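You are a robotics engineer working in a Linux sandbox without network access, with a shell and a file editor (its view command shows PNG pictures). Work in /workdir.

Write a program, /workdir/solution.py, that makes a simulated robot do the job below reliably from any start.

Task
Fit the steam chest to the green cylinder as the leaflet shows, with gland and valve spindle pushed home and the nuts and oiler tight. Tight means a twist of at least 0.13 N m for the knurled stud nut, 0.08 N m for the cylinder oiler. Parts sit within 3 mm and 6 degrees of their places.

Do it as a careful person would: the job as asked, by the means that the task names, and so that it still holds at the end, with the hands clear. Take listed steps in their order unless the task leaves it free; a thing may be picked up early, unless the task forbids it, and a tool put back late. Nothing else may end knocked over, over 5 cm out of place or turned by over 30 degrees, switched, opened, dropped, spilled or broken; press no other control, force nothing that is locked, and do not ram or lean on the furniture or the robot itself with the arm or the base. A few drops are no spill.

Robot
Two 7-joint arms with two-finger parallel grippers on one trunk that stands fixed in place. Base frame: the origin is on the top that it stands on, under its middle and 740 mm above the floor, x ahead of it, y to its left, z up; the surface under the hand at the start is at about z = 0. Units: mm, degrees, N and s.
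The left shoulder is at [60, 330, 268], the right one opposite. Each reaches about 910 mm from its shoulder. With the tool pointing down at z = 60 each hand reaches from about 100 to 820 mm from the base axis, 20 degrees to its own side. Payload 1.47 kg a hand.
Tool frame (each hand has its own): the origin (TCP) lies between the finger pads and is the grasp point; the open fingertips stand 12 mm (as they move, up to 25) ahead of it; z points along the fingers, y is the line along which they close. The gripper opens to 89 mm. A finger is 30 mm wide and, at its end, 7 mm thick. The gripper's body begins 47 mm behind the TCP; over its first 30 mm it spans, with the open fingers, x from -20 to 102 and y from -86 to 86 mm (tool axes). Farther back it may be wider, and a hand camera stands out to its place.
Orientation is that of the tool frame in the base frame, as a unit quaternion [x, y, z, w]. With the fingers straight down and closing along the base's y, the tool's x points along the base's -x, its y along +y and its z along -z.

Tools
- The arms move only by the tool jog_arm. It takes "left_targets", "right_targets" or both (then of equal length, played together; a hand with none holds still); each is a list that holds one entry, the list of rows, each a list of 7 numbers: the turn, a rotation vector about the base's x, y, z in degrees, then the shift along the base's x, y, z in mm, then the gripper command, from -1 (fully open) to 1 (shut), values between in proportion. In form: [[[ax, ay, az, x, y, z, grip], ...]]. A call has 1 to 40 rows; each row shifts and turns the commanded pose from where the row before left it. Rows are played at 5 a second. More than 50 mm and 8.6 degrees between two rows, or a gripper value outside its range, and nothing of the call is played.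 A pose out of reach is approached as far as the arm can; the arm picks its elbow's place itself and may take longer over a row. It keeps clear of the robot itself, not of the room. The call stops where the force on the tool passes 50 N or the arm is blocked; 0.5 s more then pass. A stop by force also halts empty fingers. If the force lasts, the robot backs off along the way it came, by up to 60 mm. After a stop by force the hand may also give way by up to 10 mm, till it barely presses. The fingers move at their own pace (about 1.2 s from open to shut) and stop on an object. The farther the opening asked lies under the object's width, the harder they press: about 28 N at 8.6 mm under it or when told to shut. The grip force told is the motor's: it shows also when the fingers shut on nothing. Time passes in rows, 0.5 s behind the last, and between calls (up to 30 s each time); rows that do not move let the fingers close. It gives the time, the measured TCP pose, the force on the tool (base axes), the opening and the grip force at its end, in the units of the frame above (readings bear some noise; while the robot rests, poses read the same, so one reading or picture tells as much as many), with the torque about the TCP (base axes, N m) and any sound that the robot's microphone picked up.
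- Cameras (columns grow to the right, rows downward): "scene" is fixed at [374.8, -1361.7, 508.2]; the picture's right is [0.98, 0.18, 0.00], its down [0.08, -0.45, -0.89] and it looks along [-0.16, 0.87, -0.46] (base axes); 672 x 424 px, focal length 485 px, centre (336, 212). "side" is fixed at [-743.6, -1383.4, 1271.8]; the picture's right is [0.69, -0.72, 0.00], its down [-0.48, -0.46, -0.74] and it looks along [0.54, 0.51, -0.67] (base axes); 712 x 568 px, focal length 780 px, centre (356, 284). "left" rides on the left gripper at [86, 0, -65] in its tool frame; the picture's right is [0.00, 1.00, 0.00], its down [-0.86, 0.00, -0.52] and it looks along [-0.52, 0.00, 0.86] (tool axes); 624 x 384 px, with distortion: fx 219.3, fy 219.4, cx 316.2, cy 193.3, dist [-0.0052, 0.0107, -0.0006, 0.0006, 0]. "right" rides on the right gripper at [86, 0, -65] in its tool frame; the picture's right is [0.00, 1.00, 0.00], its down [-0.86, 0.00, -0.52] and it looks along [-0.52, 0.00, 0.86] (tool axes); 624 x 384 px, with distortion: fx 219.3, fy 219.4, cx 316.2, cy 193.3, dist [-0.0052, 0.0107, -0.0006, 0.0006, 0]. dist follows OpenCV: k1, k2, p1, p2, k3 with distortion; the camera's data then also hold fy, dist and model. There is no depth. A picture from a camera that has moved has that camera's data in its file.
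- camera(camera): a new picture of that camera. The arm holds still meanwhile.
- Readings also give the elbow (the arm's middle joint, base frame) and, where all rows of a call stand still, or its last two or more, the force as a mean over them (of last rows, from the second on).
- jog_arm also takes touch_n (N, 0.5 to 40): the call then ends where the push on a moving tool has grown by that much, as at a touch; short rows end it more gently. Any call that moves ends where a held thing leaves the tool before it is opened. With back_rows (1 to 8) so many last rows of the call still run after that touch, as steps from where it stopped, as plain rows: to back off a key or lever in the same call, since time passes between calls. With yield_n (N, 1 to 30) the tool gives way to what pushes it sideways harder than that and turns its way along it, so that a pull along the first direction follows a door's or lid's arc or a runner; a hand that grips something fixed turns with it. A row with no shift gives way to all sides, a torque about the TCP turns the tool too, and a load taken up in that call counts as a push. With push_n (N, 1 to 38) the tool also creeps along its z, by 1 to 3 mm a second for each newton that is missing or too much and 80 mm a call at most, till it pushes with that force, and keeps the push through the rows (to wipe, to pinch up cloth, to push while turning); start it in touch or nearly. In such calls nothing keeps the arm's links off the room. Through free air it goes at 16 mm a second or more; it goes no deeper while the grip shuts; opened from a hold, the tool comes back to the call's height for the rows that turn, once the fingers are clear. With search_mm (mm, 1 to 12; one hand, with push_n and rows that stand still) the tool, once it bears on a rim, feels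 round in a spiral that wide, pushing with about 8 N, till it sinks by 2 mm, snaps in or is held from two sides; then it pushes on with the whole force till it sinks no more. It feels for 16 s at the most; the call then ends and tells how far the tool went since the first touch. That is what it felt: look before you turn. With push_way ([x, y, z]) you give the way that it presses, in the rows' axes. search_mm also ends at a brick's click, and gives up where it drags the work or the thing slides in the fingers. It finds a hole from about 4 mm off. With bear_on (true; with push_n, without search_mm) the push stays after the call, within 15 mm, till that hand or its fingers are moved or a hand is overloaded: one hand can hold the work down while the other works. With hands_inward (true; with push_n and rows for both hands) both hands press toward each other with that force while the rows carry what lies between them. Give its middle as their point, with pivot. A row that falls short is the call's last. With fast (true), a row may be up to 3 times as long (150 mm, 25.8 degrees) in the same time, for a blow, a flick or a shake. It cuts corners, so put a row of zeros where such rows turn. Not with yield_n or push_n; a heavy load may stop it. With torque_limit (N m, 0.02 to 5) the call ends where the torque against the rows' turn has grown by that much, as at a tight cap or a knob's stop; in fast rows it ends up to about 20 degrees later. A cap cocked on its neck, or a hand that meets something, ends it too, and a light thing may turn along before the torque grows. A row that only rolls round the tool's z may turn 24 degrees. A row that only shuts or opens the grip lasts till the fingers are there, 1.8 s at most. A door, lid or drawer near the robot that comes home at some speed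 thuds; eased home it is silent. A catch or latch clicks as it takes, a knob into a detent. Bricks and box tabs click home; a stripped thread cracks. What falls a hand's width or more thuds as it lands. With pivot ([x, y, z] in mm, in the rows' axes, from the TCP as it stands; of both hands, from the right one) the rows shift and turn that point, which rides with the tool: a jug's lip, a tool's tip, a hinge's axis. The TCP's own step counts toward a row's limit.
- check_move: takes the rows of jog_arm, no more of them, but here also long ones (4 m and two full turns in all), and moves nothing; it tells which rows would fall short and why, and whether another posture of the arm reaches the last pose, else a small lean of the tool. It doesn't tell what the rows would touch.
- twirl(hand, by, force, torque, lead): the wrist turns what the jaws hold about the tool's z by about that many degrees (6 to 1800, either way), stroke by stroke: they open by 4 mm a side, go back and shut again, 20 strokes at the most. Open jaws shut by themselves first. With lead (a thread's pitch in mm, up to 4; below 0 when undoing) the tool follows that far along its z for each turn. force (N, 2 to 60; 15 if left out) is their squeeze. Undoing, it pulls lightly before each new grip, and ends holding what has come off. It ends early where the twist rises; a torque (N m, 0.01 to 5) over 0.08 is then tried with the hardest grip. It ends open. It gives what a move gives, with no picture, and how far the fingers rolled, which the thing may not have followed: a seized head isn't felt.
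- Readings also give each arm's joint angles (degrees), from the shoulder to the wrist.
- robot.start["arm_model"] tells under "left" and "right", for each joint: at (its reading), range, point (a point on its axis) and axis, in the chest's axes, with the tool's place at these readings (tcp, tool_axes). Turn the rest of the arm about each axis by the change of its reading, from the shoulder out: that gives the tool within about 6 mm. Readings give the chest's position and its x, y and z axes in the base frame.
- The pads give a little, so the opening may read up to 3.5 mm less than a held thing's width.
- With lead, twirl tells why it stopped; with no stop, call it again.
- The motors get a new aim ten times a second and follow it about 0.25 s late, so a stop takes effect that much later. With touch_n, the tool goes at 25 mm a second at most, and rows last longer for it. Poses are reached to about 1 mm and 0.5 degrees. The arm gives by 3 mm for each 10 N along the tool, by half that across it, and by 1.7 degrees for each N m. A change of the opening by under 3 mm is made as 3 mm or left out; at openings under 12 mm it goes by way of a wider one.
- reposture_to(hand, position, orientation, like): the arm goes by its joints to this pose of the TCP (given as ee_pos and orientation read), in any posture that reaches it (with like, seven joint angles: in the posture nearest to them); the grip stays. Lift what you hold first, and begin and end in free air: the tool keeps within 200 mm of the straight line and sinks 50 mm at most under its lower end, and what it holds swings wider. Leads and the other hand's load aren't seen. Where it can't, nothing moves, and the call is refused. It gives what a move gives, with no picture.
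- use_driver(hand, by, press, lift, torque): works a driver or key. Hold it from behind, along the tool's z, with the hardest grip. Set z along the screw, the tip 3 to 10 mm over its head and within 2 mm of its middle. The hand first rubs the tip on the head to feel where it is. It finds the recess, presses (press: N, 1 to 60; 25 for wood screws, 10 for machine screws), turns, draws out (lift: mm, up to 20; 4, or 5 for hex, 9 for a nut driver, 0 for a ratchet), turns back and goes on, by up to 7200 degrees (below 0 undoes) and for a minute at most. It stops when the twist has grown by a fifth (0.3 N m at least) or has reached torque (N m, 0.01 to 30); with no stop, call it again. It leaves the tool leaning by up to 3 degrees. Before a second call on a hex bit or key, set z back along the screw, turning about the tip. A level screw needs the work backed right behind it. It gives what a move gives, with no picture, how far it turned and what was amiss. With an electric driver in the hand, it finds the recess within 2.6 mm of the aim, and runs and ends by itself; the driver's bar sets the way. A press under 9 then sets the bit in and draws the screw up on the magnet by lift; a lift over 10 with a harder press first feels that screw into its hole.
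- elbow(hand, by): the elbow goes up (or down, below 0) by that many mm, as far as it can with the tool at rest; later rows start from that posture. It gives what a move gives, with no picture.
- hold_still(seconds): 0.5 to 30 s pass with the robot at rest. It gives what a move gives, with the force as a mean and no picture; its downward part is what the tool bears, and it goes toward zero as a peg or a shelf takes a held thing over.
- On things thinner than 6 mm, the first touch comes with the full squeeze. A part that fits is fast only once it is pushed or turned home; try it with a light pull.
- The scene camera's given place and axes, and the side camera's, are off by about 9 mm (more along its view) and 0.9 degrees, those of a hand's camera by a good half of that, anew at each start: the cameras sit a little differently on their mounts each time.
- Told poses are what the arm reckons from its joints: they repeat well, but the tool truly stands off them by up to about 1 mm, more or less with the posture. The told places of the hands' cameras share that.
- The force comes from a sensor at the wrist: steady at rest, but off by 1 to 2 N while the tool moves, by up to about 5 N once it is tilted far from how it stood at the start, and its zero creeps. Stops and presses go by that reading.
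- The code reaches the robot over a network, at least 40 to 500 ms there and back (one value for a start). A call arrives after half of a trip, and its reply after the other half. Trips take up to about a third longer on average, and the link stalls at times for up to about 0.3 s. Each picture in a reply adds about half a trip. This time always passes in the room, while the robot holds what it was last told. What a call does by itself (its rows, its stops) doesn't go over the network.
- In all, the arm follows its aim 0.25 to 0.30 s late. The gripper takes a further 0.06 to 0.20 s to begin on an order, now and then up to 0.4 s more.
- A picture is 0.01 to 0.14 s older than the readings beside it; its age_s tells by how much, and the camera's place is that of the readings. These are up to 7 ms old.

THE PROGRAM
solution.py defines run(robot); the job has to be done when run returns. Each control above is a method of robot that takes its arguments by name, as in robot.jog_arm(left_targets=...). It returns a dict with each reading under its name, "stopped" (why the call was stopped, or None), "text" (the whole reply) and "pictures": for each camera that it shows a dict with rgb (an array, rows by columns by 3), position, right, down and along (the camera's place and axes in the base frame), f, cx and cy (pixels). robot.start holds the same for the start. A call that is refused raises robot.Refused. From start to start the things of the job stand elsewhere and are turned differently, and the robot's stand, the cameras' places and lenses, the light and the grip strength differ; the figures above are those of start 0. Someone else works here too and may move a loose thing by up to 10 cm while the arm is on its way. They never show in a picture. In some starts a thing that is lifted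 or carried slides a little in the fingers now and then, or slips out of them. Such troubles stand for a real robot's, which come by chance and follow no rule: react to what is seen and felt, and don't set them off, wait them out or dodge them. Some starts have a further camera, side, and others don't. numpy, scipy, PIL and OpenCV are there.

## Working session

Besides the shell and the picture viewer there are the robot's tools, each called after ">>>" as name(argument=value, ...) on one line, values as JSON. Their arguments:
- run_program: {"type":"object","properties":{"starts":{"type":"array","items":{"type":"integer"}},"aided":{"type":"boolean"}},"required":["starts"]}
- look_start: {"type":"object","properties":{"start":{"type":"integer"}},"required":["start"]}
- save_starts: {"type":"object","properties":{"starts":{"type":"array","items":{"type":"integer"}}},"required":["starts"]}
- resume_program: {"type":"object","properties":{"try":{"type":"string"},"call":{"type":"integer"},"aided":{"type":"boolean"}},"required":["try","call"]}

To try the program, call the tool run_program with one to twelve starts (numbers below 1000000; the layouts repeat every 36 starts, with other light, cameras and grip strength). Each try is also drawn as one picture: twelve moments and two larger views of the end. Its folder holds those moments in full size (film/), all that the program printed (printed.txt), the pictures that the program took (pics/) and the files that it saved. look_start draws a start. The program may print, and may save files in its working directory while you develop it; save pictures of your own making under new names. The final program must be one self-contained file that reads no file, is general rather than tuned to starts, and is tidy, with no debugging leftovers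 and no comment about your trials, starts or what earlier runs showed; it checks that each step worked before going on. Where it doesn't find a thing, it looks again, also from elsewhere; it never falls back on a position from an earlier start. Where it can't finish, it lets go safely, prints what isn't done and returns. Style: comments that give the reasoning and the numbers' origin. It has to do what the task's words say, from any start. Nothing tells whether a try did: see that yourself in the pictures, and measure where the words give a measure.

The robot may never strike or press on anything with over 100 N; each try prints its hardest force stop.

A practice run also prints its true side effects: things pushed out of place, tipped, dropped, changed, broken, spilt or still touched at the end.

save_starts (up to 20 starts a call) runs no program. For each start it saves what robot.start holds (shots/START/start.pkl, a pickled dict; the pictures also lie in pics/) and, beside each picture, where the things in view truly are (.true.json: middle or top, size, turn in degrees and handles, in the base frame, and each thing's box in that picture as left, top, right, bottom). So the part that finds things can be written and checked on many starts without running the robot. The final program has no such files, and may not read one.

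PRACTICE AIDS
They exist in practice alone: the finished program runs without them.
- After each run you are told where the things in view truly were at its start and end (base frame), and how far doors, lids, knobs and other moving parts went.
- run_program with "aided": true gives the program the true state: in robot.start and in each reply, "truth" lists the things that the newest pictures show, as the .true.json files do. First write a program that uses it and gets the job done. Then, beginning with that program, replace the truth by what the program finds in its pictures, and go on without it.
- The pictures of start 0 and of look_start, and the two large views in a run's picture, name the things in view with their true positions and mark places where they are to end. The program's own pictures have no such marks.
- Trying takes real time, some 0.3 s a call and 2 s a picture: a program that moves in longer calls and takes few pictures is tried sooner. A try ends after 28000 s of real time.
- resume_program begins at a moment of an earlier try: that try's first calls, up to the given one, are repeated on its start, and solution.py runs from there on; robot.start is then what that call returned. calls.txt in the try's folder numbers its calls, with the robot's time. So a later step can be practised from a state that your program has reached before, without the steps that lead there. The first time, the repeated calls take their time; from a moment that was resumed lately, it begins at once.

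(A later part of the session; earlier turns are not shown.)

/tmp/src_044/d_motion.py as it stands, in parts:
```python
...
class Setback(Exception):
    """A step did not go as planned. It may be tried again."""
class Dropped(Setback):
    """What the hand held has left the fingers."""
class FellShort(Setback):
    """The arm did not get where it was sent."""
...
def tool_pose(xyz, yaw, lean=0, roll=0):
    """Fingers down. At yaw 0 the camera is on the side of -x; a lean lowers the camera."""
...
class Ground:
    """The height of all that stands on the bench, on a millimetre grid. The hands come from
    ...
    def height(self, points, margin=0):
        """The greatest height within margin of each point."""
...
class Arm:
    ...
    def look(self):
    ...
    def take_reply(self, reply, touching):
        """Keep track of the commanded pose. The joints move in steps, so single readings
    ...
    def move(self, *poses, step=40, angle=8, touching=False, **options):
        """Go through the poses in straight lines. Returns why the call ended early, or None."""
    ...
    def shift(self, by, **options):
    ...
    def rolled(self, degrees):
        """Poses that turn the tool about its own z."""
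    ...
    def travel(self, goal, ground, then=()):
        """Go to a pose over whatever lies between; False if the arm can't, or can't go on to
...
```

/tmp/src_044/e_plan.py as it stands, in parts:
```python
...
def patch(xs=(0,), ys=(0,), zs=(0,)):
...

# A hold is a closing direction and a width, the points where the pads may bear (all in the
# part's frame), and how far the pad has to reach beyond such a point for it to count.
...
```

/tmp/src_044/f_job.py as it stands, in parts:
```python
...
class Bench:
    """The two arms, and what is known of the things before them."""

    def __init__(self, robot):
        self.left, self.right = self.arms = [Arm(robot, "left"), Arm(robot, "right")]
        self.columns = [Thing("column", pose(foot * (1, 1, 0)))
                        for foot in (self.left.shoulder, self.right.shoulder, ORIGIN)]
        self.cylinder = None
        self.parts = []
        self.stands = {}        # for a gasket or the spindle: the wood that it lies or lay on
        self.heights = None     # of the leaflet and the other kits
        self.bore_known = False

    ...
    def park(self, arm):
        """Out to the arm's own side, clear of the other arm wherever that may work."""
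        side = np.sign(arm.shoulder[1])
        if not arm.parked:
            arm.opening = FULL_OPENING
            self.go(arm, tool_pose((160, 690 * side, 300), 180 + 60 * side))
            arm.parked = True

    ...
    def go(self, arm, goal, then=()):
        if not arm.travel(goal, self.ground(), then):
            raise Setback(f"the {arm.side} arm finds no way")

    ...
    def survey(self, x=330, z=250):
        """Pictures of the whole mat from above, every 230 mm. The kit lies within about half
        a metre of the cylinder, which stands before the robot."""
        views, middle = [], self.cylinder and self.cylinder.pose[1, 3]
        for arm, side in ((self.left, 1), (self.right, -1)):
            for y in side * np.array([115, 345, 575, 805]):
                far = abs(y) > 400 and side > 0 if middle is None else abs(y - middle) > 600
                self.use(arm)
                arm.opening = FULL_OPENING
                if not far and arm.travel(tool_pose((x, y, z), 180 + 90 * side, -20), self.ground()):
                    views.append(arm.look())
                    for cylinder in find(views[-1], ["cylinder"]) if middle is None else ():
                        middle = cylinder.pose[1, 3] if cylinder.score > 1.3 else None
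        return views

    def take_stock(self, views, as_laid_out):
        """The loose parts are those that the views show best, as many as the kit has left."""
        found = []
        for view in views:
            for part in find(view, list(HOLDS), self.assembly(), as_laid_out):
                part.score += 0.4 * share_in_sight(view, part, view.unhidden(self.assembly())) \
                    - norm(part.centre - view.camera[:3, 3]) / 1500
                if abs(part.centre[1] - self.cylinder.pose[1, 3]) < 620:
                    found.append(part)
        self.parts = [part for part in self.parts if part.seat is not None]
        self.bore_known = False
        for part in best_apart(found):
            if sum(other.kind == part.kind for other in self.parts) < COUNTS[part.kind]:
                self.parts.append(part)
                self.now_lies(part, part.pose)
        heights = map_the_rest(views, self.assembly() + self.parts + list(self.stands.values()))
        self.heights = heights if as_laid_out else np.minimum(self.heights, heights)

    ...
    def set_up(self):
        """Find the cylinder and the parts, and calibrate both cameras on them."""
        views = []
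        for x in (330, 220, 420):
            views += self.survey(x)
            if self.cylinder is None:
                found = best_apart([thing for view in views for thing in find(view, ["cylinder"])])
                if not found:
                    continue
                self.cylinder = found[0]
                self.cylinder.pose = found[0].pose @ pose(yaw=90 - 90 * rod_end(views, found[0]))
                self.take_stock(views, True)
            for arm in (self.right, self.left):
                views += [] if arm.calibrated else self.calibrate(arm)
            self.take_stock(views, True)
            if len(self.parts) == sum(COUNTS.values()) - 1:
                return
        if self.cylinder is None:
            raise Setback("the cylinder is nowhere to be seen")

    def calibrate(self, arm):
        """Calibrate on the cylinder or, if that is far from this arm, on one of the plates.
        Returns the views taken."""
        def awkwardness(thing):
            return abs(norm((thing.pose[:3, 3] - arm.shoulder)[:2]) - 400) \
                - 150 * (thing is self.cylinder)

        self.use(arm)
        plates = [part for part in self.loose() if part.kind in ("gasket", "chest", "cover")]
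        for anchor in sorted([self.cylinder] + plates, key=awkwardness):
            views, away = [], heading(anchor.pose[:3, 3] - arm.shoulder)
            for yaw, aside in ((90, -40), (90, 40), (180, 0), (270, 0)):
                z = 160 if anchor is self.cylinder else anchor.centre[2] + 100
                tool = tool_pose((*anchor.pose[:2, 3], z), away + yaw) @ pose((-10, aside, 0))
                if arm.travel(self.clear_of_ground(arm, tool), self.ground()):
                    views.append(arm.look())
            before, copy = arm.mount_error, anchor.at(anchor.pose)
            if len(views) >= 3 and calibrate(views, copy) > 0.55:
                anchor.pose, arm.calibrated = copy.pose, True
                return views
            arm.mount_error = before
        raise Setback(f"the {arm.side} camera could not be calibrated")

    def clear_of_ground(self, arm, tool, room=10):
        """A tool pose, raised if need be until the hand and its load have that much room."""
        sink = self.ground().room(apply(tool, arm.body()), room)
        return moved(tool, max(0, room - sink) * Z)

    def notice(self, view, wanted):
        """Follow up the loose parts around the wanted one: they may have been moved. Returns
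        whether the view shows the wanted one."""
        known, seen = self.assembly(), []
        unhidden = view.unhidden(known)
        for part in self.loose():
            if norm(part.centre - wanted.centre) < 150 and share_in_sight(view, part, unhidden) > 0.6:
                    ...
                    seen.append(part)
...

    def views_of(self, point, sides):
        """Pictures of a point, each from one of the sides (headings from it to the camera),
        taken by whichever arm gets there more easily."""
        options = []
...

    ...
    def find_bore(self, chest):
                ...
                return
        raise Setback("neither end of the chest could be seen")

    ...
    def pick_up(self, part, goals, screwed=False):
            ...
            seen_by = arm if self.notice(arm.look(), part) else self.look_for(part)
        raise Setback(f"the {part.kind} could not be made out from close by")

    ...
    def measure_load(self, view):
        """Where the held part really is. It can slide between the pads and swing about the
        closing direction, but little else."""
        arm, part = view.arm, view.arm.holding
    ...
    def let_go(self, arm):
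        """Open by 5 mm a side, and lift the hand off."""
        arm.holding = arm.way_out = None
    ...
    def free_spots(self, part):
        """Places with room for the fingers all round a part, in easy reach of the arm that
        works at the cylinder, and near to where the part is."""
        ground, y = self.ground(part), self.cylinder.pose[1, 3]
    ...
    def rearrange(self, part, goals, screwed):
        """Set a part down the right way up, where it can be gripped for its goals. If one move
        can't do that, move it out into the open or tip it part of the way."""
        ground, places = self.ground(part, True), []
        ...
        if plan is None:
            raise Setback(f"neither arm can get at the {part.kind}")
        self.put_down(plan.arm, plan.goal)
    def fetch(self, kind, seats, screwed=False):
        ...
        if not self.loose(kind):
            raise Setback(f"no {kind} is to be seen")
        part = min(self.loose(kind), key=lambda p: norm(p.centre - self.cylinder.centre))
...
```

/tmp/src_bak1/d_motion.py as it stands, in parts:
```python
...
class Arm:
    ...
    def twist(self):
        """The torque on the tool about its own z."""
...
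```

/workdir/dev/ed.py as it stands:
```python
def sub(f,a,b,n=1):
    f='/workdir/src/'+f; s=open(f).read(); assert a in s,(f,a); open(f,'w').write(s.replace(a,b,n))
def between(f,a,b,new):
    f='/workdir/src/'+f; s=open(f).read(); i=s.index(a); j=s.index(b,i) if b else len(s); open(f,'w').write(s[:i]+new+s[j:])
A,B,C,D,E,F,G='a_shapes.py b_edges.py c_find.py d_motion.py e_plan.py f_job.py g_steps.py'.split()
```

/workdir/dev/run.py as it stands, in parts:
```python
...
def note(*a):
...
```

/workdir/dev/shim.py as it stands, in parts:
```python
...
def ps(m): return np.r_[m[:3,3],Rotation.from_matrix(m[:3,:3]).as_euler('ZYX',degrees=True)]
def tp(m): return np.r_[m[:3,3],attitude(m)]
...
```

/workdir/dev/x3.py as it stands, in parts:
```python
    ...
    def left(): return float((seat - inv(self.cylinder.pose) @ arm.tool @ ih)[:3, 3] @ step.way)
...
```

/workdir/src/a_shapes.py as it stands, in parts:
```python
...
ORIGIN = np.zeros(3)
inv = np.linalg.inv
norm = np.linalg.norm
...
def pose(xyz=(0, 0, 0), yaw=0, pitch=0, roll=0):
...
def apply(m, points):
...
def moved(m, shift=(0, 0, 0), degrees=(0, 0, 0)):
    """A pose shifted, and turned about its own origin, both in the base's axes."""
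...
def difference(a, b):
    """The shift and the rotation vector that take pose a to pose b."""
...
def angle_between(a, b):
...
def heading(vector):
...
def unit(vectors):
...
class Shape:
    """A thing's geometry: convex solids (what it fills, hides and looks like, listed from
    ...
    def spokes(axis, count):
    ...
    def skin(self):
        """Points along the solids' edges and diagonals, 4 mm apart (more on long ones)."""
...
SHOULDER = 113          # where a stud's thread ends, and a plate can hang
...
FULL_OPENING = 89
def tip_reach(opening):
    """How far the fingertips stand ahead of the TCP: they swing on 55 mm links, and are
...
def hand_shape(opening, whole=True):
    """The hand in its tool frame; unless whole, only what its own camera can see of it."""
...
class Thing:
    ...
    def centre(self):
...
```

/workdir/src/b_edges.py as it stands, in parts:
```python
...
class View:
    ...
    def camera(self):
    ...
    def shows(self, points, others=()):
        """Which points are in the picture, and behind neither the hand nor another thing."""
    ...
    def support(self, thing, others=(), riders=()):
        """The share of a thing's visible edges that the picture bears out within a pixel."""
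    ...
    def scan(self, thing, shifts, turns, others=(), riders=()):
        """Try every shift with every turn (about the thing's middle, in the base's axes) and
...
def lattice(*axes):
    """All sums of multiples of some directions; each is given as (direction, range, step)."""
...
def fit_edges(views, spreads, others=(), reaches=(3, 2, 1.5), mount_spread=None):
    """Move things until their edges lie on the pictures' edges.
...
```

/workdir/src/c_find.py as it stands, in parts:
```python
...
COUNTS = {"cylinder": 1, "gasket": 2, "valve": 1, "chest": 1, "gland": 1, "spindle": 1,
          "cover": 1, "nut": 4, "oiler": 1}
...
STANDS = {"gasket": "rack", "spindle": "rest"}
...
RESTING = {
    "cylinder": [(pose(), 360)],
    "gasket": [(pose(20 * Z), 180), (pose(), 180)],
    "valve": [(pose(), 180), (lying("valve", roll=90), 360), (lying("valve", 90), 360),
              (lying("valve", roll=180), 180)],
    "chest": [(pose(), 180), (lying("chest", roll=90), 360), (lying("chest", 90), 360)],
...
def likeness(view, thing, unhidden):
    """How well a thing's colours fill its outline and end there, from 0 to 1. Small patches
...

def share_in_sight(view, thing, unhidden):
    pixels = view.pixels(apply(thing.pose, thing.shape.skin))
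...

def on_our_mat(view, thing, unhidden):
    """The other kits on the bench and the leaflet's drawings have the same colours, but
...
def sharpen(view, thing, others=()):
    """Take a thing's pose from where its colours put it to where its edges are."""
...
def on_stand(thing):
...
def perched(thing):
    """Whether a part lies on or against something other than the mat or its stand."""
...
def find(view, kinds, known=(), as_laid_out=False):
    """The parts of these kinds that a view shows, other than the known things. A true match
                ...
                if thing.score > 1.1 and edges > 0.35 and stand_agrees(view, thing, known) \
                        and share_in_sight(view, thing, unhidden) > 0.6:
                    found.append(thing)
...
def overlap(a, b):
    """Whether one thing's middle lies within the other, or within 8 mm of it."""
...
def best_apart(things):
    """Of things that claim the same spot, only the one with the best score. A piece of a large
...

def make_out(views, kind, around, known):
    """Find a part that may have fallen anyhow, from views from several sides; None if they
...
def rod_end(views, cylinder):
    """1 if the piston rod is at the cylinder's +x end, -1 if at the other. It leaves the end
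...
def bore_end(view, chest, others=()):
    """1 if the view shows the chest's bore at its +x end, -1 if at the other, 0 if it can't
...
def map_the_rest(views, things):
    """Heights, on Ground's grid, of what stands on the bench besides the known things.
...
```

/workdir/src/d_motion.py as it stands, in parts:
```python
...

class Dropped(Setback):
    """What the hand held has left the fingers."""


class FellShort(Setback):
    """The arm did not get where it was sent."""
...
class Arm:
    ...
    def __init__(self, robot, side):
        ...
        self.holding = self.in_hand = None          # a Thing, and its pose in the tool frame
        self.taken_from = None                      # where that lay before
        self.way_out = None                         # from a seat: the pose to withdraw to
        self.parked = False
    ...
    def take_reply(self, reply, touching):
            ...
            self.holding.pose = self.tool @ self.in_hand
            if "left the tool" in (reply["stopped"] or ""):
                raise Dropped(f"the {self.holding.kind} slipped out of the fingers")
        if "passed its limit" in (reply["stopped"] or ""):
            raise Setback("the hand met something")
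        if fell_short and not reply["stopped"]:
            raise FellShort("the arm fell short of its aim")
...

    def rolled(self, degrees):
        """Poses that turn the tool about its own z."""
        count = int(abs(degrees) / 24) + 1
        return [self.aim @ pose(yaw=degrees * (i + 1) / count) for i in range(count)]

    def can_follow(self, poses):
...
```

```bash
cd /workdir; cat > /tmp/e2.py <<'E'
exec(open('/workdir/dev/ed.py').read())
between(E,'# A hold is a closing direction',None,'''# A hold is a closing direction and a width, and the points where the pads may bear (all in the
# part's frame). The pad has to reach some way beyond such a point for it to count, and may stand
# up to slide mm off their middle. The less handy holds have a cost.
Hold = collections.namedtuple("Hold", "across width points reach slide cost", defaults=(24, 0))

# A gasket that lies flat leaves no room below its edges, and level fingertips ride over them.
# Leaning fingers catch it with their lowest corners, which are set down beside its middle.
PINCH = Hold(Y, 58, patch(), 0, cost=60)
HOLDS = {
    "gasket": [Hold(Y, 58, patch(xs=range(-42, 43, 2)), 2.5), PINCH,
               *(Hold(Y, 14, patch(xs=range(-28, 29, 2), ys=[y]), 2.5, 8, 25) for y in (-22, 22))],
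    "valve": [Hold(Y, 28, patch(xs=range(-14, 15, 2), zs=range(7, 22, 2)), 1),
              Hold(X, 30, patch(ys=range(-13, 14, 2), zs=range(7, 22, 2)), 1, cost=1)],
    "chest": [Hold(Y, 58, patch(range(-42, 43, 3), zs=range(9, 26, 3)), 1),
              *(Hold(Y, 14, patch(range(-27, 28, 3), [y], range(9, 26, 3)), 1, 8, 25)
                for y in (-22, 22)),
              *(Hold(Z, 26, patch(range(-30, 31, 3), y + np.arange(-6, 7, 3), [13]), 1, cost=25)
                for y in (-22, 22))],
    "gland": [Hold(across, 23, patch(xs=range(1, 14)), 4) for across in Shape.spokes(X, 6)[:3]],
    "spindle": [Hold(across, 15, patch(xs=range(1, 24)), 4) for across in Shape.spokes(X, 6)[:3]],
    "cover": [Hold(Y, 58, patch(xs=range(-42, 43, 2), zs=(3, 4.5, 6)), 1)],
    "nut": [Hold(across, 17.6, patch(zs=range(3, 12)), 1) for across in Shape.spokes(Z, 12)[:6]],
    "oiler": [Hold(across, 25.6, patch(zs=range(17, 31)), 3)
              for across in Shape.spokes(Z, 12)[:6]],
}
LEANS = (0, 10, -10, 20, -20, 30, -30, 43, -43, 55, -55)

# The grip is the tool's pose in the part's frame. The part has to be let go lift above its
# goal if the fingers would otherwise touch down first.
Plan = collections.namedtuple("Plan", "arm hold grip opening goal lift")


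def above(tool, distance=55):
    """A pose to come down from, sliding along the pads. From 55 mm, the camera sees the part
    ahead of the fingers."""
    across = tool[:3, 1]
    return moved(tool, distance * unit(Z - across[2] * across))


@functools.lru_cache(maxsize=None)
def finger_points(*openings):
    """The leading edges of the fingers, at each of some openings."""
    rim = [(x, y, 0) for x in (-15, -7.5, 0, 7.5, 15) for y in (0, 7)]
    rim += [(x, 14, -8) for x in (-12, 0, 12)]
    rim += [(x, y, z) for x in (-15, 15) for y in (0, 7) for z in (-6, -12, -20, -30)]
    return np.array([(x, side * (opening / 2 + y), tip_reach(opening) + z)
                     for opening in openings for side in (-1, 1) for x, y, z in rim])


def pad_places(hold, frame, centred):
    """Ways to shift the tool from a frame so that the pads bear well, and what each costs."""
    if hold is PINCH:
        return np.array([(15 * np.sign(frame[2, 0]), 0, -tip_reach(hold.width))]), np.zeros(1)
    points, slide = apply(inv(frame), hold.points)[:, ::2], 0 if centred else hold.slide
    slides, depths = (a.ravel() for a in np.meshgrid(np.arange(-slide, slide + 1, 2.0),
                                                    np.arange(-8, 18, 1.0)))
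    bears = (np.abs(points[:, 0] - slides[:, None]) <= 15 - hold.reach / 2) \\
        & (points[:, 1] <= depths[:, None] - hold.reach + 0.01)
    share = bears / np.maximum(bears.sum(1, keepdims=True), 1)
    middle = share @ points
    # What keeps a part from swinging between the pads is the length along which they bear.
    length = np.sqrt(12 * np.maximum((share @ points ** 2 - middle ** 2).sum(1), 1e-6))
    # The farther they reach past it, the more surely they have it.
    spare = depths - points[:, 1].min()
    cost = (150 / length + 12 * (1 - bears.sum(1) / max(bears.sum(1).max(), 1)) + 0.1 * depths
            + 0.3 * np.abs(middle[:, 0] - slides) + 0.5 * np.abs(middle[:, 0])
            + np.maximum(0, 14 - spare))
    good = length > 5
    return np.c_[slides, 0 * slides, depths - tip_reach(hold.width)][good], cost[good]


def complete_plan(arm, thing, hold, frame, goal, ground, screwed):
    """The best place for the pads that leaves the hand clear at both ends, with its cost."""
    shifts, cost = pad_places(hold, frame, screwed)
    width, start, end = hold.width, thing.pose @ frame, goal @ frame
    room, gaps = (-0.8, [(4, 0)]) if hold is PINCH else (1.5, [(7, 0), (4, 10)])
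    lift = room - ground.room(apply(end, finger_points(width, width + 8) + shifts[:, None]), 2.5)
    # A gasket is gripped past its underside, so it has to fall the last bit along the studs.
    fall = 12 if thing.kind == "gasket" else 0
    cost = cost + 25 * ((lift > 0) & (goal[2, 3] + lift > SHOULDER - 1.5))
    for gap, extra in gaps:
        points = finger_points(width, width + gap, width + 2 * gap) + shifts[:, None]
        clear = (ground.room(apply(start, points), 0.5 * gap) >= room) & (lift <= fall + 0.01)
        if clear.any():
            best = np.where(clear, cost, np.inf).argmin()
            grip = frame @ pose(shifts[best])
            body = hand_shape(round(width + 2 * gap)).skin
            body = body[body[:, 2] < -25]
            if min(ground.room(apply(at @ grip, body), 5) for at in (thing.pose, goal)) > 5:
                return cost[best] + extra, Plan(arm, hold, grip, width + 2 * gap, goal,
                                                max(lift[best], 0))
    return np.inf, None


def plans(arms, thing, goals, ground, screwed=False):
    """Ways to take a part and bring it to one of the goals, each a pose with a cost, without
    letting go in between; the best first. One to be screwed on is gripped along its axis."""
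    queue = []
    for hold, side, lean in itertools.product(HOLDS[thing.kind], (-1, 1), LEANS):
        across = side * thing.pose[:3, :3] @ hold.across
        roll = 90 - angle_between(across, Z)
        start = pose(apply(thing.pose, hold.points.mean(0)), heading(across) - 90, roll=roll) \\
            @ tool_pose(ORIGIN, 0, lean)
        frame = inv(thing.pose) @ start
        if abs(roll) > 45 or screwed and frame[2, 2] > -0.999 \\
                or hold is PINCH and not 14 < angle_between(frame[:3, 2], -Z) < 33:
            continue
        # Leaning back from the spindle's head, the camera can see its tip.
        blind = thing.kind == "spindle" and (frame[0, 2] > -0.3 or frame[0, 0] < 0)
        for arm in arms:
            effort = 12 if arm.parked else min(10, 0.2 * norm(difference(arm.aim, start)[1]))
            effort += arm.strain(start) + 0.3 * abs(lean) + 0.5 * abs(roll) + 35 * blind + hold.cost
            effort += 150 * sum(other is arm and norm(difference(at, start)[1]) < 8
                                for other, at in thing.failed_grips)
            for goal, extra in goals if effort < np.inf else ():
                end = goal @ frame
                if abs(end[2, 1]) < 0.1 and end[2, 2] < -0.5:
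                    cost = effort + extra + arm.strain(end) + 0.3 * angle_between(end[:3, 2], -Z)
                    queue.append((cost, len(queue), None, (arm, thing, hold, frame, goal)))
    heapq.heapify(queue)
    while queue and queue[0][0] < np.inf:
        cost, number, plan, draft = heapq.heappop(queue)
        if plan:
            yield plan
        else:
            extra, plan = complete_plan(*draft, ground, screwed)
            heapq.heappush(queue, (cost + extra, number, plan, None))
''')
# ---- motion
sub(D,'''class Dropped(Setback):
    """What the hand held has left the fingers."""


''','')
sub(D,'''        self.taken_from = None                      # where that lay before
''','''        self.held_width = self.taken_from = None    # as it was taken: the opening, and its pose
''')
sub(D,'''            if "left the tool" in (reply["stopped"] or ""):
                raise Dropped(f"the {self.holding.kind} slipped out of the fingers")
        if "passed its limit" in (reply["stopped"] or ""):
            raise Setback("the hand met something")
''','''            if "left the tool" in (reply["stopped"] or "") or self.width < self.held_width - 6:
                part, self.holding = self.holding, None
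                part.lost = True
                raise Setback(f"the {part.kind} slipped out of the fingers")
        if "passed its limit" in (reply["stopped"] or ""):
            raise Setback("the hand met something")
        if "leant on" in reply["text"] and not touching:
            raise FellShort("the arm met something")
''')
sub(D,'''    def rolled(self, degrees):
        """Poses that turn the tool about its own z."""
        count = int(abs(degrees) / 24) + 1
        return [self.aim @ pose(yaw=degrees * (i + 1) / count) for i in range(count)]
''','''    def twirl(self, degrees, twist, pitch):
        """Screw down what is between the fingers. Returns whether it took the twist."""
        self.holding = None
        self.take_reply(self.robot.twirl(hand=self.side, by=degrees, force=20, torque=twist,
                                         lead=pitch), touching=True)
        self.aim, self.opening = self.tool, self.width
        return "rose to the torque" in (self.reply["stopped"] or "")
''')
E
python /tmp/e2.py
cat > /tmp/f.py <<'E'


# ------------------------------------------------------------------------------------------
# Knowing where things are, and moving them about
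# ------------------------------------------------------------------------------------------
class Bench:
    """The two arms, and what is known of the things before them."""

    def __init__(self, robot):
        self.left, self.right = self.arms = [Arm(robot, "left"), Arm(robot, "right")]
        self.columns = [Thing("column", pose(foot * (1, 1, 0)))
                        for foot in (self.left.shoulder, self.right.shoulder, ORIGIN)]
        self.cylinder = None
        self.fitted = []        # the parts on it, in the leaflet's order
        self.parts = []         # all others
        self.stands = []        # the gaskets' rack and the spindle's rest
        self.heights = None     # of the leaflet and the other kits
        self.bore_known = False
        self.searches = 0

    def assembly(self):
        return [self.cylinder] * bool(self.cylinder) + self.fitted

    def loose(self, kind=None):
        """The parts that are known to lie somewhere."""
        return [part for part in self.parts if kind in (None, part.kind) and not part.lost
                and not any(part is arm.holding for arm in self.arms)]

    def things(self, without=None):
        return [thing for thing in self.assembly() + self.loose() + self.stands
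                if thing is not without]

    def ground(self, without=None, columns=False):
        return Ground(self.things(without) + self.columns * columns, self.heights)

    def park(self, arm):
        """Out to the arm's own side, clear of the other arm wherever that may work."""
        side = np.sign(arm.shoulder[1])
        if not arm.parked:
            arm.opening = FULL_OPENING
            self.go(arm, tool_pose((160, 690 * side, 300), 180 + 60 * side))
            arm.parked = True

    def use(self, arm):
        self.park(self.left if arm is self.right else self.right)

    def go(self, arm, goal, then=()):
        if not arm.travel(goal, self.ground(), then):
            raise Setback(f"the {arm.side} arm finds no way")

    def clear_of_ground(self, arm, tool, room=10):
        """A tool pose, raised if need be until the hand and its load have that much room."""
        sink = self.ground().room(apply(tool, arm.body()), room)
        return moved(tool, max(0, room - sink) * Z)

    # ---- taking stock --------------------------------------------------------------------
    def survey(self, x=330, z=250):
        """Pictures of the whole mat from above, every 230 mm. The kit lies within about half
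        a metre of the cylinder, which stands before the robot."""
        views, middle = [], self.cylinder and self.cylinder.pose[1, 3]
        for arm, side in ((self.left, 1), (self.right, -1)):
            for y in side * np.array([115, 345, 575, 805]):
                far = abs(y) > 400 and side > 0 if middle is None else abs(y - middle) > 600
                self.use(arm)
                arm.opening = FULL_OPENING
                if not far and arm.travel(tool_pose((x, y, z), 180 + 90 * side, -20), self.ground()):
                    views.append(arm.look())
                    for cylinder in find(views[-1], ["cylinder"]) if middle is None else ():
                        middle = cylinder.pose[1, 3] if cylinder.score > 1.3 else None
        return views

    def take_stock(self, views, as_laid_out):
        """The loose parts are those that the views show best, as many as the kit has left.
        Earlier ones that they don't show make up the number."""
        found, assembly = [], self.assembly()
        for view in views:
            for part in find(view, list(HOLDS), assembly, as_laid_out):
                part.score += 0.4 * share_in_sight(view, part, assembly) \
                    - norm(part.centre - view.camera[:3, 3]) / 1500
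                if abs(part.centre[1] - self.cylinder.pose[1, 3]) < 620:
                    found.append(part)
        found, earlier = best_apart(found), [] if as_laid_out else self.parts
        earlier = [part for part in earlier if not any(
            other.kind == part.kind and overlap(part, other) for other in found)]
        self.parts, self.bore_known = [], False
        for part in found + sorted(earlier, key=lambda p: not (p.lost or perched(p))):
            if sum(other.kind == part.kind for other in self.fitted + self.parts) < COUNTS[part.kind]:
                self.parts.append(part)
        self.stands = [] if as_laid_out else self.stands
        for part in self.parts:
            if on_stand(part) and (as_laid_out or not any(overlap(s, part) for s in self.stands)):
                part.stand = Thing(STANDS[part.kind], part.pose)
                self.stands.append(part.stand)
        heights = map_the_rest(views, self.things())
        self.heights = heights if as_laid_out else np.minimum(self.heights, heights)

    def set_up(self):
        """Find the cylinder and the parts, and calibrate both cameras on them."""
        views = []
        for x in (330, 220, 420):
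            views += self.survey(x)
            if self.cylinder is None:
                found = best_apart([thing for view in views for thing in find(view, ["cylinder"])])
                if not found:
                    continue
                self.cylinder = found[0]
                self.cylinder.pose = found[0].pose @ pose(yaw=90 - 90 * rod_end(views, found[0]))
                self.take_stock(views, True)
            for arm in (self.right, self.left):
                views += [] if arm.calibrated else self.calibrate(arm)
            self.take_stock(views, True)
            if len(self.parts) == sum(COUNTS.values()) - 1:
                return
        if self.cylinder is None:
            raise Setback("the cylinder is nowhere to be seen")

    def calibrate(self, arm):
        """Calibrate on the cylinder or, if that is far from this arm, on one of the plates.
        Returns the views taken."""
        def awkwardness(thing):
            return abs(norm((thing.pose[:3, 3] - arm.shoulder)[:2]) - 400) \
                - 150 * (thing is self.cylinder)

        self.use(arm)
        plates = [part for part in self.loose() if part.kind in ("gasket", "chest", "cover")]
        for anchor in sorted([self.cylinder] + plates, key=awkwardness):
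            views, away = [], heading(anchor.pose[:3, 3] - arm.shoulder)
            for yaw, aside in ((90, -40), (90, 40), (180, 0), (270, 0)):
                z = 160 if anchor is self.cylinder else anchor.centre[2] + 100
                tool = tool_pose((*anchor.pose[:2, 3], z), away + yaw) @ pose((-10, aside, 0))
                if arm.travel(self.clear_of_ground(arm, tool), self.ground()):
                    views.append(arm.look())
            before, copy = arm.mount_error, anchor.at(anchor.pose)
            if len(views) >= 3 and calibrate(views, copy) > 0.55:
                anchor.pose, arm.calibrated = copy.pose, True
                return views
            arm.mount_error = before
        raise Setback(f"the {arm.side} camera could not be calibrated")

    # ---- looking closely -----------------------------------------------------------------
    def now_lies(self, part, at):
        """Note a part's pose. As long as it lies as it was laid out, that shows its stand's."""
        if norm(np.r_[difference(part.pose, at)]) > 15:
            part.stand, part.failed_grips = None, []
        part.pose, part.lost = at, False
        if part.stand:
            part.stand.pose = at

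    def notice(self, view, wanted):
        """Follow up the loose parts around the wanted one: they may have been moved. Returns
        whether the view shows the wanted one."""
        known, seen = self.assembly(), []
        unhidden = view.unhidden(known)
        for part in self.loose():
            if norm(part.centre - wanted.centre) < 150 and share_in_sight(view, part, known) > 0.5:
                copy = part.at(part.pose)
                sharpen(view, copy, known)
                colours, edges = likeness(view, copy, unhidden), view.support(copy, known)
                if colours + edges > 1.45 or edges > (0.5 if perched(part) else 0.85):
                    self.now_lies(part, copy.pose)
                    seen.append(part)
        missed = [part for part in self.loose() if part not in seen and not perched(part)
                  and norm(part.centre - wanted.centre) < 260]
        for found in find(view, sorted({part.kind for part in missed}), known + seen):
            same = [part for part in self.parts if part.kind == found.kind and part not in seen]
            part = min(same, key=lambda p: norm(p.centre - found.centre), default=None)
            if part in missed and norm(part.centre - found.centre) < 150 and (
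                    found.score > 1.3 or part is wanted and overlap(part, found)):
                self.now_lies(part, found.pose)
                self.bore_known &= part.kind != "chest"
                seen.append(part)
        for chest in seen:
            end = bore_end(view, chest, known + self.loose()) if chest.kind == "chest" else 0
            if end:
                chest.pose, self.bore_known = chest.pose @ pose(yaw=90 - 90 * end), True
        return wanted in seen

    def views_of(self, point, sides):
        """Pictures of a point, each from one of the sides (headings from it to the camera),
        taken by whichever arm gets there more easily."""
        options = []
        for arm, side, lean in itertools.product(self.arms, sides, (0, -20, 20)):
            # The camera is then 200 mm away, and looks down at 50 degrees.
            tool = tool_pose(point, side + 180, lean) @ pose((40, 0, -90))
            options.append((arm.strain(tool) + 0.5 * abs(lean) + 40 * arm.parked, len(options),
                            arm, side, tool))
        done = []
        for strain, _, arm, side, tool in sorted(options):
            if strain < np.inf and side not in done:
                self.use(arm)
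                arm.opening = FULL_OPENING
                if arm.travel(self.clear_of_ground(arm, tool), self.ground()):
                    done.append(side)
                    yield arm.look()

    def look_for(self, part):
        """Look from three sides at where a part was last known to be, and failing that over
        the whole mat. Each search takes other sides than the one before."""
        self.searches += 1
        sides, place = 35 * self.searches + np.array([0, 90, 180, 270]), part.centre
        if part.lost:
            # It may have come to lie on top of anything near, so the hand stays above that.
            place[2] = self.ground().height(place, 35) + 15
        for second_look in (False, True):
            views = []
            for view in itertools.islice(self.views_of(place, sides), 3):
                if not part.lost and self.notice(view, part):
                    return
                views.append(view)
            part.lost, self.bore_known = True, self.bore_known and part.kind != "chest"
            found = make_out(views, part.kind, place, self.things()) if len(views) > 1 else None
            note("make_out", part.kind, found and (ps(found.pose), np.round(found.detail, 2), perched(found)))
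            if found:
                self.now_lies(part, found.pose)
                if second_look or norm(found.centre - place) < 70:
                    return
            place, sides = found.centre if found else place * (1, 1, 0), sides + 45
            part.lost = True
        self.take_stock(self.survey((330, 220, 420)[self.searches % 3], 210), False)
        raise Setback(f"the {part.kind} is not where it was")

    def find_bore(self, chest):
        ends = heading(chest.pose[:, 0]) + np.array([0, 180, 35, 215, -35, 145])
        for view in self.views_of(chest.centre, ends):
            if not self.notice(view, chest):
                self.look_for(chest)
            if self.bore_known:
                return
        raise Setback("neither end of the chest could be seen")

    # ---- handling ------------------------------------------------------------------------
    def pick_up(self, part, goals, screwed=False):
        """Close the fingers on a part so that it can be brought to one of the goals. Returns
        the plan, or None if no arm has such a grip."""
        out_of_reach, seen_by, seen_from = [], None, None
        for _ in range(6):
            if part.kind == "chest" and not self.bore_known:
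                self.find_bore(part)
            for plan in plans(self.arms, part, goals, self.ground(part, True), screwed):
                arm, tool = plan.arm, part.pose @ plan.grip
                if not any(other is arm and norm(difference(at, tool)[1]) < 8
                           for other, at in out_of_reach):
                    self.use(arm)
                    arm.opening = plan.opening
                    if arm.travel(above(tool), self.ground(), [tool]):
                        break
                    out_of_reach.append((arm, tool))
            else:
                return None
            # The arm's errors change with its posture, so the last look is from about here.
            if arm is seen_by and norm(np.r_[difference(seen_from, arm.aim)]) < 35:
                self.grasp(plan, part)
                return plan
            seen_from = arm.aim
            seen_by = arm if self.notice(arm.look(), part) else self.look_for(part)
        raise Setback(f"the {part.kind} could not be made out from close by")

    def grasp(self, plan, part):
        """Come down on a part, and close the fingers."""
        arm, tool, width = plan.arm, part.pose @ plan.grip, plan.hold.width
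        note("grasp", part.kind, plan.hold[:2], "pinch" * (plan.hold is PINCH), tp(tool), plan.lift)
        part.failed_grips.append((arm, tool))       # until it has worked
        if plan.hold is PINCH:
            # The fingertips advance by 2 mm as they close, which presses them to the ground.
            arm.move(above(tool, 4), step=4, touch_n=6)
            arm.move(above(tool, -5), step=1, touch_n=2, touching=True)
            there = arm.tool[2, 3] < tool[2, 3] + 1
        else:
            arm.move(tool, step=4, touch_n=6)
            there = norm(difference(arm.tool, tool)[0]) < 2.5
        if there:
            # The fingers press hardest from 8.6 mm under the width on.
            arm.grip(width - 10 if width > 24 else 0)
        if not there or not -4.5 < arm.width - width < 2:
            part.lost = True
            raise Setback(f"the fingers did not get hold of the {part.kind}")
        arm.holding, arm.in_hand, arm.held_width = part, inv(plan.grip), arm.width
        arm.taken_from, part.stand = None if perched(part) else part.pose, None
        part.failed_grips.pop()

    @staticmethod
    def lift(arm):
        arm.shift(8 * Z, step=3)
        arm.shift(22 * Z, step=8)

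    def measure_load(self, view):
        """Where the held part really is. It can slide between the pads and swing about the
        closing direction, but little else. Returns whether it could be made out."""
        arm, part = view.arm, view.arm.holding
        part.pose, others = view.tool @ arm.in_hand, self.assembly()
        x, y, z = view.tool[:3, :3].T
        back, pads = arm.in_hand[:3, :3].T, apply(inv(arm.in_hand), tip_reach(arm.width) * Z)
        motions = np.array([np.r_[size * back @ way, ORIGIN] for size, way in
                            ((1.5, X), (0.4, Y), (0.8, Z))]
                           + [np.r_[np.radians(size) * np.cross(pads, back @ way), size * back @ way]
                              for size, way in ((0.3, X), (0.8, Y), (0.4, Z))]).T
        view.scan(part, lattice((x, 3, 0.3), (y, 1.2, 0.3)), [ORIGIN], others)
        fit_edges([view], {part: motions}, others)
        if view.support(part, others) < 0.5:
            part.pose = view.tool @ arm.in_hand
            view.scan(part, lattice((x, 12, 0.7), (z, 10, 1)), lattice((y, 24, 3)), others)
            fit_edges([view], {part: 2 * motions}, others)
            if view.support(part, others) < 0.4:
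                return False
        arm.in_hand = inv(view.tool) @ part.pose
        return True

    @staticmethod
    def let_go(arm):
        """Open by 5 mm a side, and lift the hand off."""
        arm.holding = arm.way_out = None
        arm.grip(arm.width + 12)
        arm.move(above(arm.aim, 10), step=4, touching=True)
        arm.move(above(arm.aim, 35), step=15, touching=True)

    def put_down(self, arm, goal):
        """Set the held part down at a pose on the bench; False if the arm can't get there."""
        part, tool = arm.holding, goal @ inv(arm.in_hand)
        if not arm.travel(moved(tool, 30 * Z), self.ground(), [moved(tool, 10 * Z)]):
            return False
        seen = self.measure_load(arm.look())
        tool = goal @ inv(arm.in_hand)
        if not arm.move(moved(tool, 5 * Z), step=5, touch_n=6):
            arm.move(moved(tool, -2 * Z), step=1, touch_n=2, touching=True)
        self.now_lies(part, goal)
        part.lost = not seen or arm.tool[2, 3] > tool[2, 3] + 3
        self.let_go(arm)
        return True

    def clear_hands(self):
        """After a setback, bring both hands out into free air. What one of them still holds is
        put back, or else on a free spot."""
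        for arm in self.arms:
            part, arm.aim = arm.holding, arm.tool
            if not part and not arm.parked and self.ground().room(apply(arm.aim, arm.body()), 10) < 30:
                self.let_go(arm)
            if part and arm.way_out is not None:
                self.withdraw(arm)
            if part:
                as_held = moved(part.pose, -part.centre * (1, 1, 0)
                                - apply(part.pose, part.shape.corners)[:, 2].min() * Z)
                goals = [pose(spot, yaw) @ as_held for yaw in (0, 90, -90, 180)
                         for spot in self.free_spots(part)]
                if not any(goal is not None and self.put_down(arm, goal)
                           for goal in [arm.taken_from] + goals):
                    raise Setback(f"there is nowhere to put the {part.kind} down")
                part.lost |= perched(part)

    @staticmethod
    def withdraw(arm):
        """Take a part back along the way to its seat."""
        arm.move(arm.way_out, step=3, touch_n=10, touching=True)
        arm.way_out = None

    def free_spots(self, part):
        """Places with room for the fingers all round a part, in easy reach of the arm that
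        works at the cylinder, and near to where the part is."""
        ground, y = self.ground(part), self.cylinder.pose[1, 3]
        spots = patch(range(200, 441, 20), y + np.arange(-300, 301, 20))
        radius = part.shape.radius + 45
        taken = np.max([ground.height(spots + r * way, 12) for r in np.arange(0, radius, 12)
                        for way in Shape.spokes(Z, 16)], 0)
        tall = np.max([ground.height(spots + r * way, 20) for r in (60, 100, 140)
                       for way in Shape.spokes(Z, 16)], 0)
        columns = np.min([norm(spots - column.pose[:3, 3], axis=1) for column in self.columns], 0)
        cost = (20 * taken + 2 * tall + 3 * np.maximum(0, 290 - columns)
                + 0.5 * norm(spots - part.centre, axis=1))
        chosen = []
        for spot in spots[np.argsort(cost)]:
            if len(chosen) < 3 and all(norm(spot - other) > 90 for other in chosen):
                chosen.append(spot)
        return chosen

    def rearrange(self, part, goals, screwed):
        """Set a part down the right way up, where it can be gripped for its goals. If one move
        can't do that, move it out into the open or tip it part of the way."""
        ground, places = self.ground(part, True), []
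        up = part.pose[2, :3]
        for (number, spot), (resting, period) in itertools.product(
                enumerate(self.free_spots(part)), RESTING[part.kind]):
            for yaw in range(0, 360, 30) if not on_stand(Thing(part.kind, resting)) else ():
                at = pose(spot, yaw) @ resting
                ready = next(plans(self.arms, part.at(at), goals[::len(goals) // 3 + 1], ground,
                                   screwed), None)
                same_way_up = angle_between(at[2, :3], up) < 20
                places.append((at, 10 * number + (0 if ready else 150 + 50 * same_way_up)))
        plan = self.pick_up(part, places)
        if plan is None:
            raise Setback(f"neither arm can get at the {part.kind}")
        self.lift(plan.arm)
        if not self.put_down(plan.arm, plan.goal):
            raise Setback(f"the {plan.arm.side} arm finds no way")

    def choose(self, kind):
        """The part of this kind to take next. One that has fallen may lie in the way, so it
        goes first."""
        for x in (330, 220, 420):
            if not any(part.kind == kind for part in self.parts):
                self.take_stock(self.survey(x, 210), False)
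        part = min((part for part in self.parts if part.kind == kind), default=None,
                   key=lambda p: (not p.lost, not perched(p), norm(p.centre - self.cylinder.centre)))
        if part is None:
            raise Setback(f"no {kind} is to be seen")
        if part.lost:
            self.look_for(part)
        return part

    def fetch(self, part, seats, screwed):
        """Close the fingers on a part, ready for one of the seats. Returns the plan and that seat."""
        goals = [(self.cylinder.pose @ seat, 0) for seat in seats]
        for _ in range(4):
            if part.lost:
                self.look_for(part)
            plan = self.pick_up(part, goals, screwed)
            if plan:
                return plan, inv(self.cylinder.pose) @ plan.goal
            self.rearrange(part, goals, screwed)
        raise Setback(f"there is no grip from which the {part.kind} can be fitted")
E
cp /tmp/f.py src/f_job.py
python - <<'E'
exec(open('/workdir/dev/ed.py').read())
between(C,'def share_in_sight','def on_our_mat','''def share_in_sight(view, thing, others):
    return view.shows(apply(thing.pose, thing.shape.skin[::3]), others).mean()


''')
sub(C,"share_in_sight(view, thing, unhidden) > 0.6","share_in_sight(view, thing, known) > 0.6")
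E
```

```text
(no output)
```

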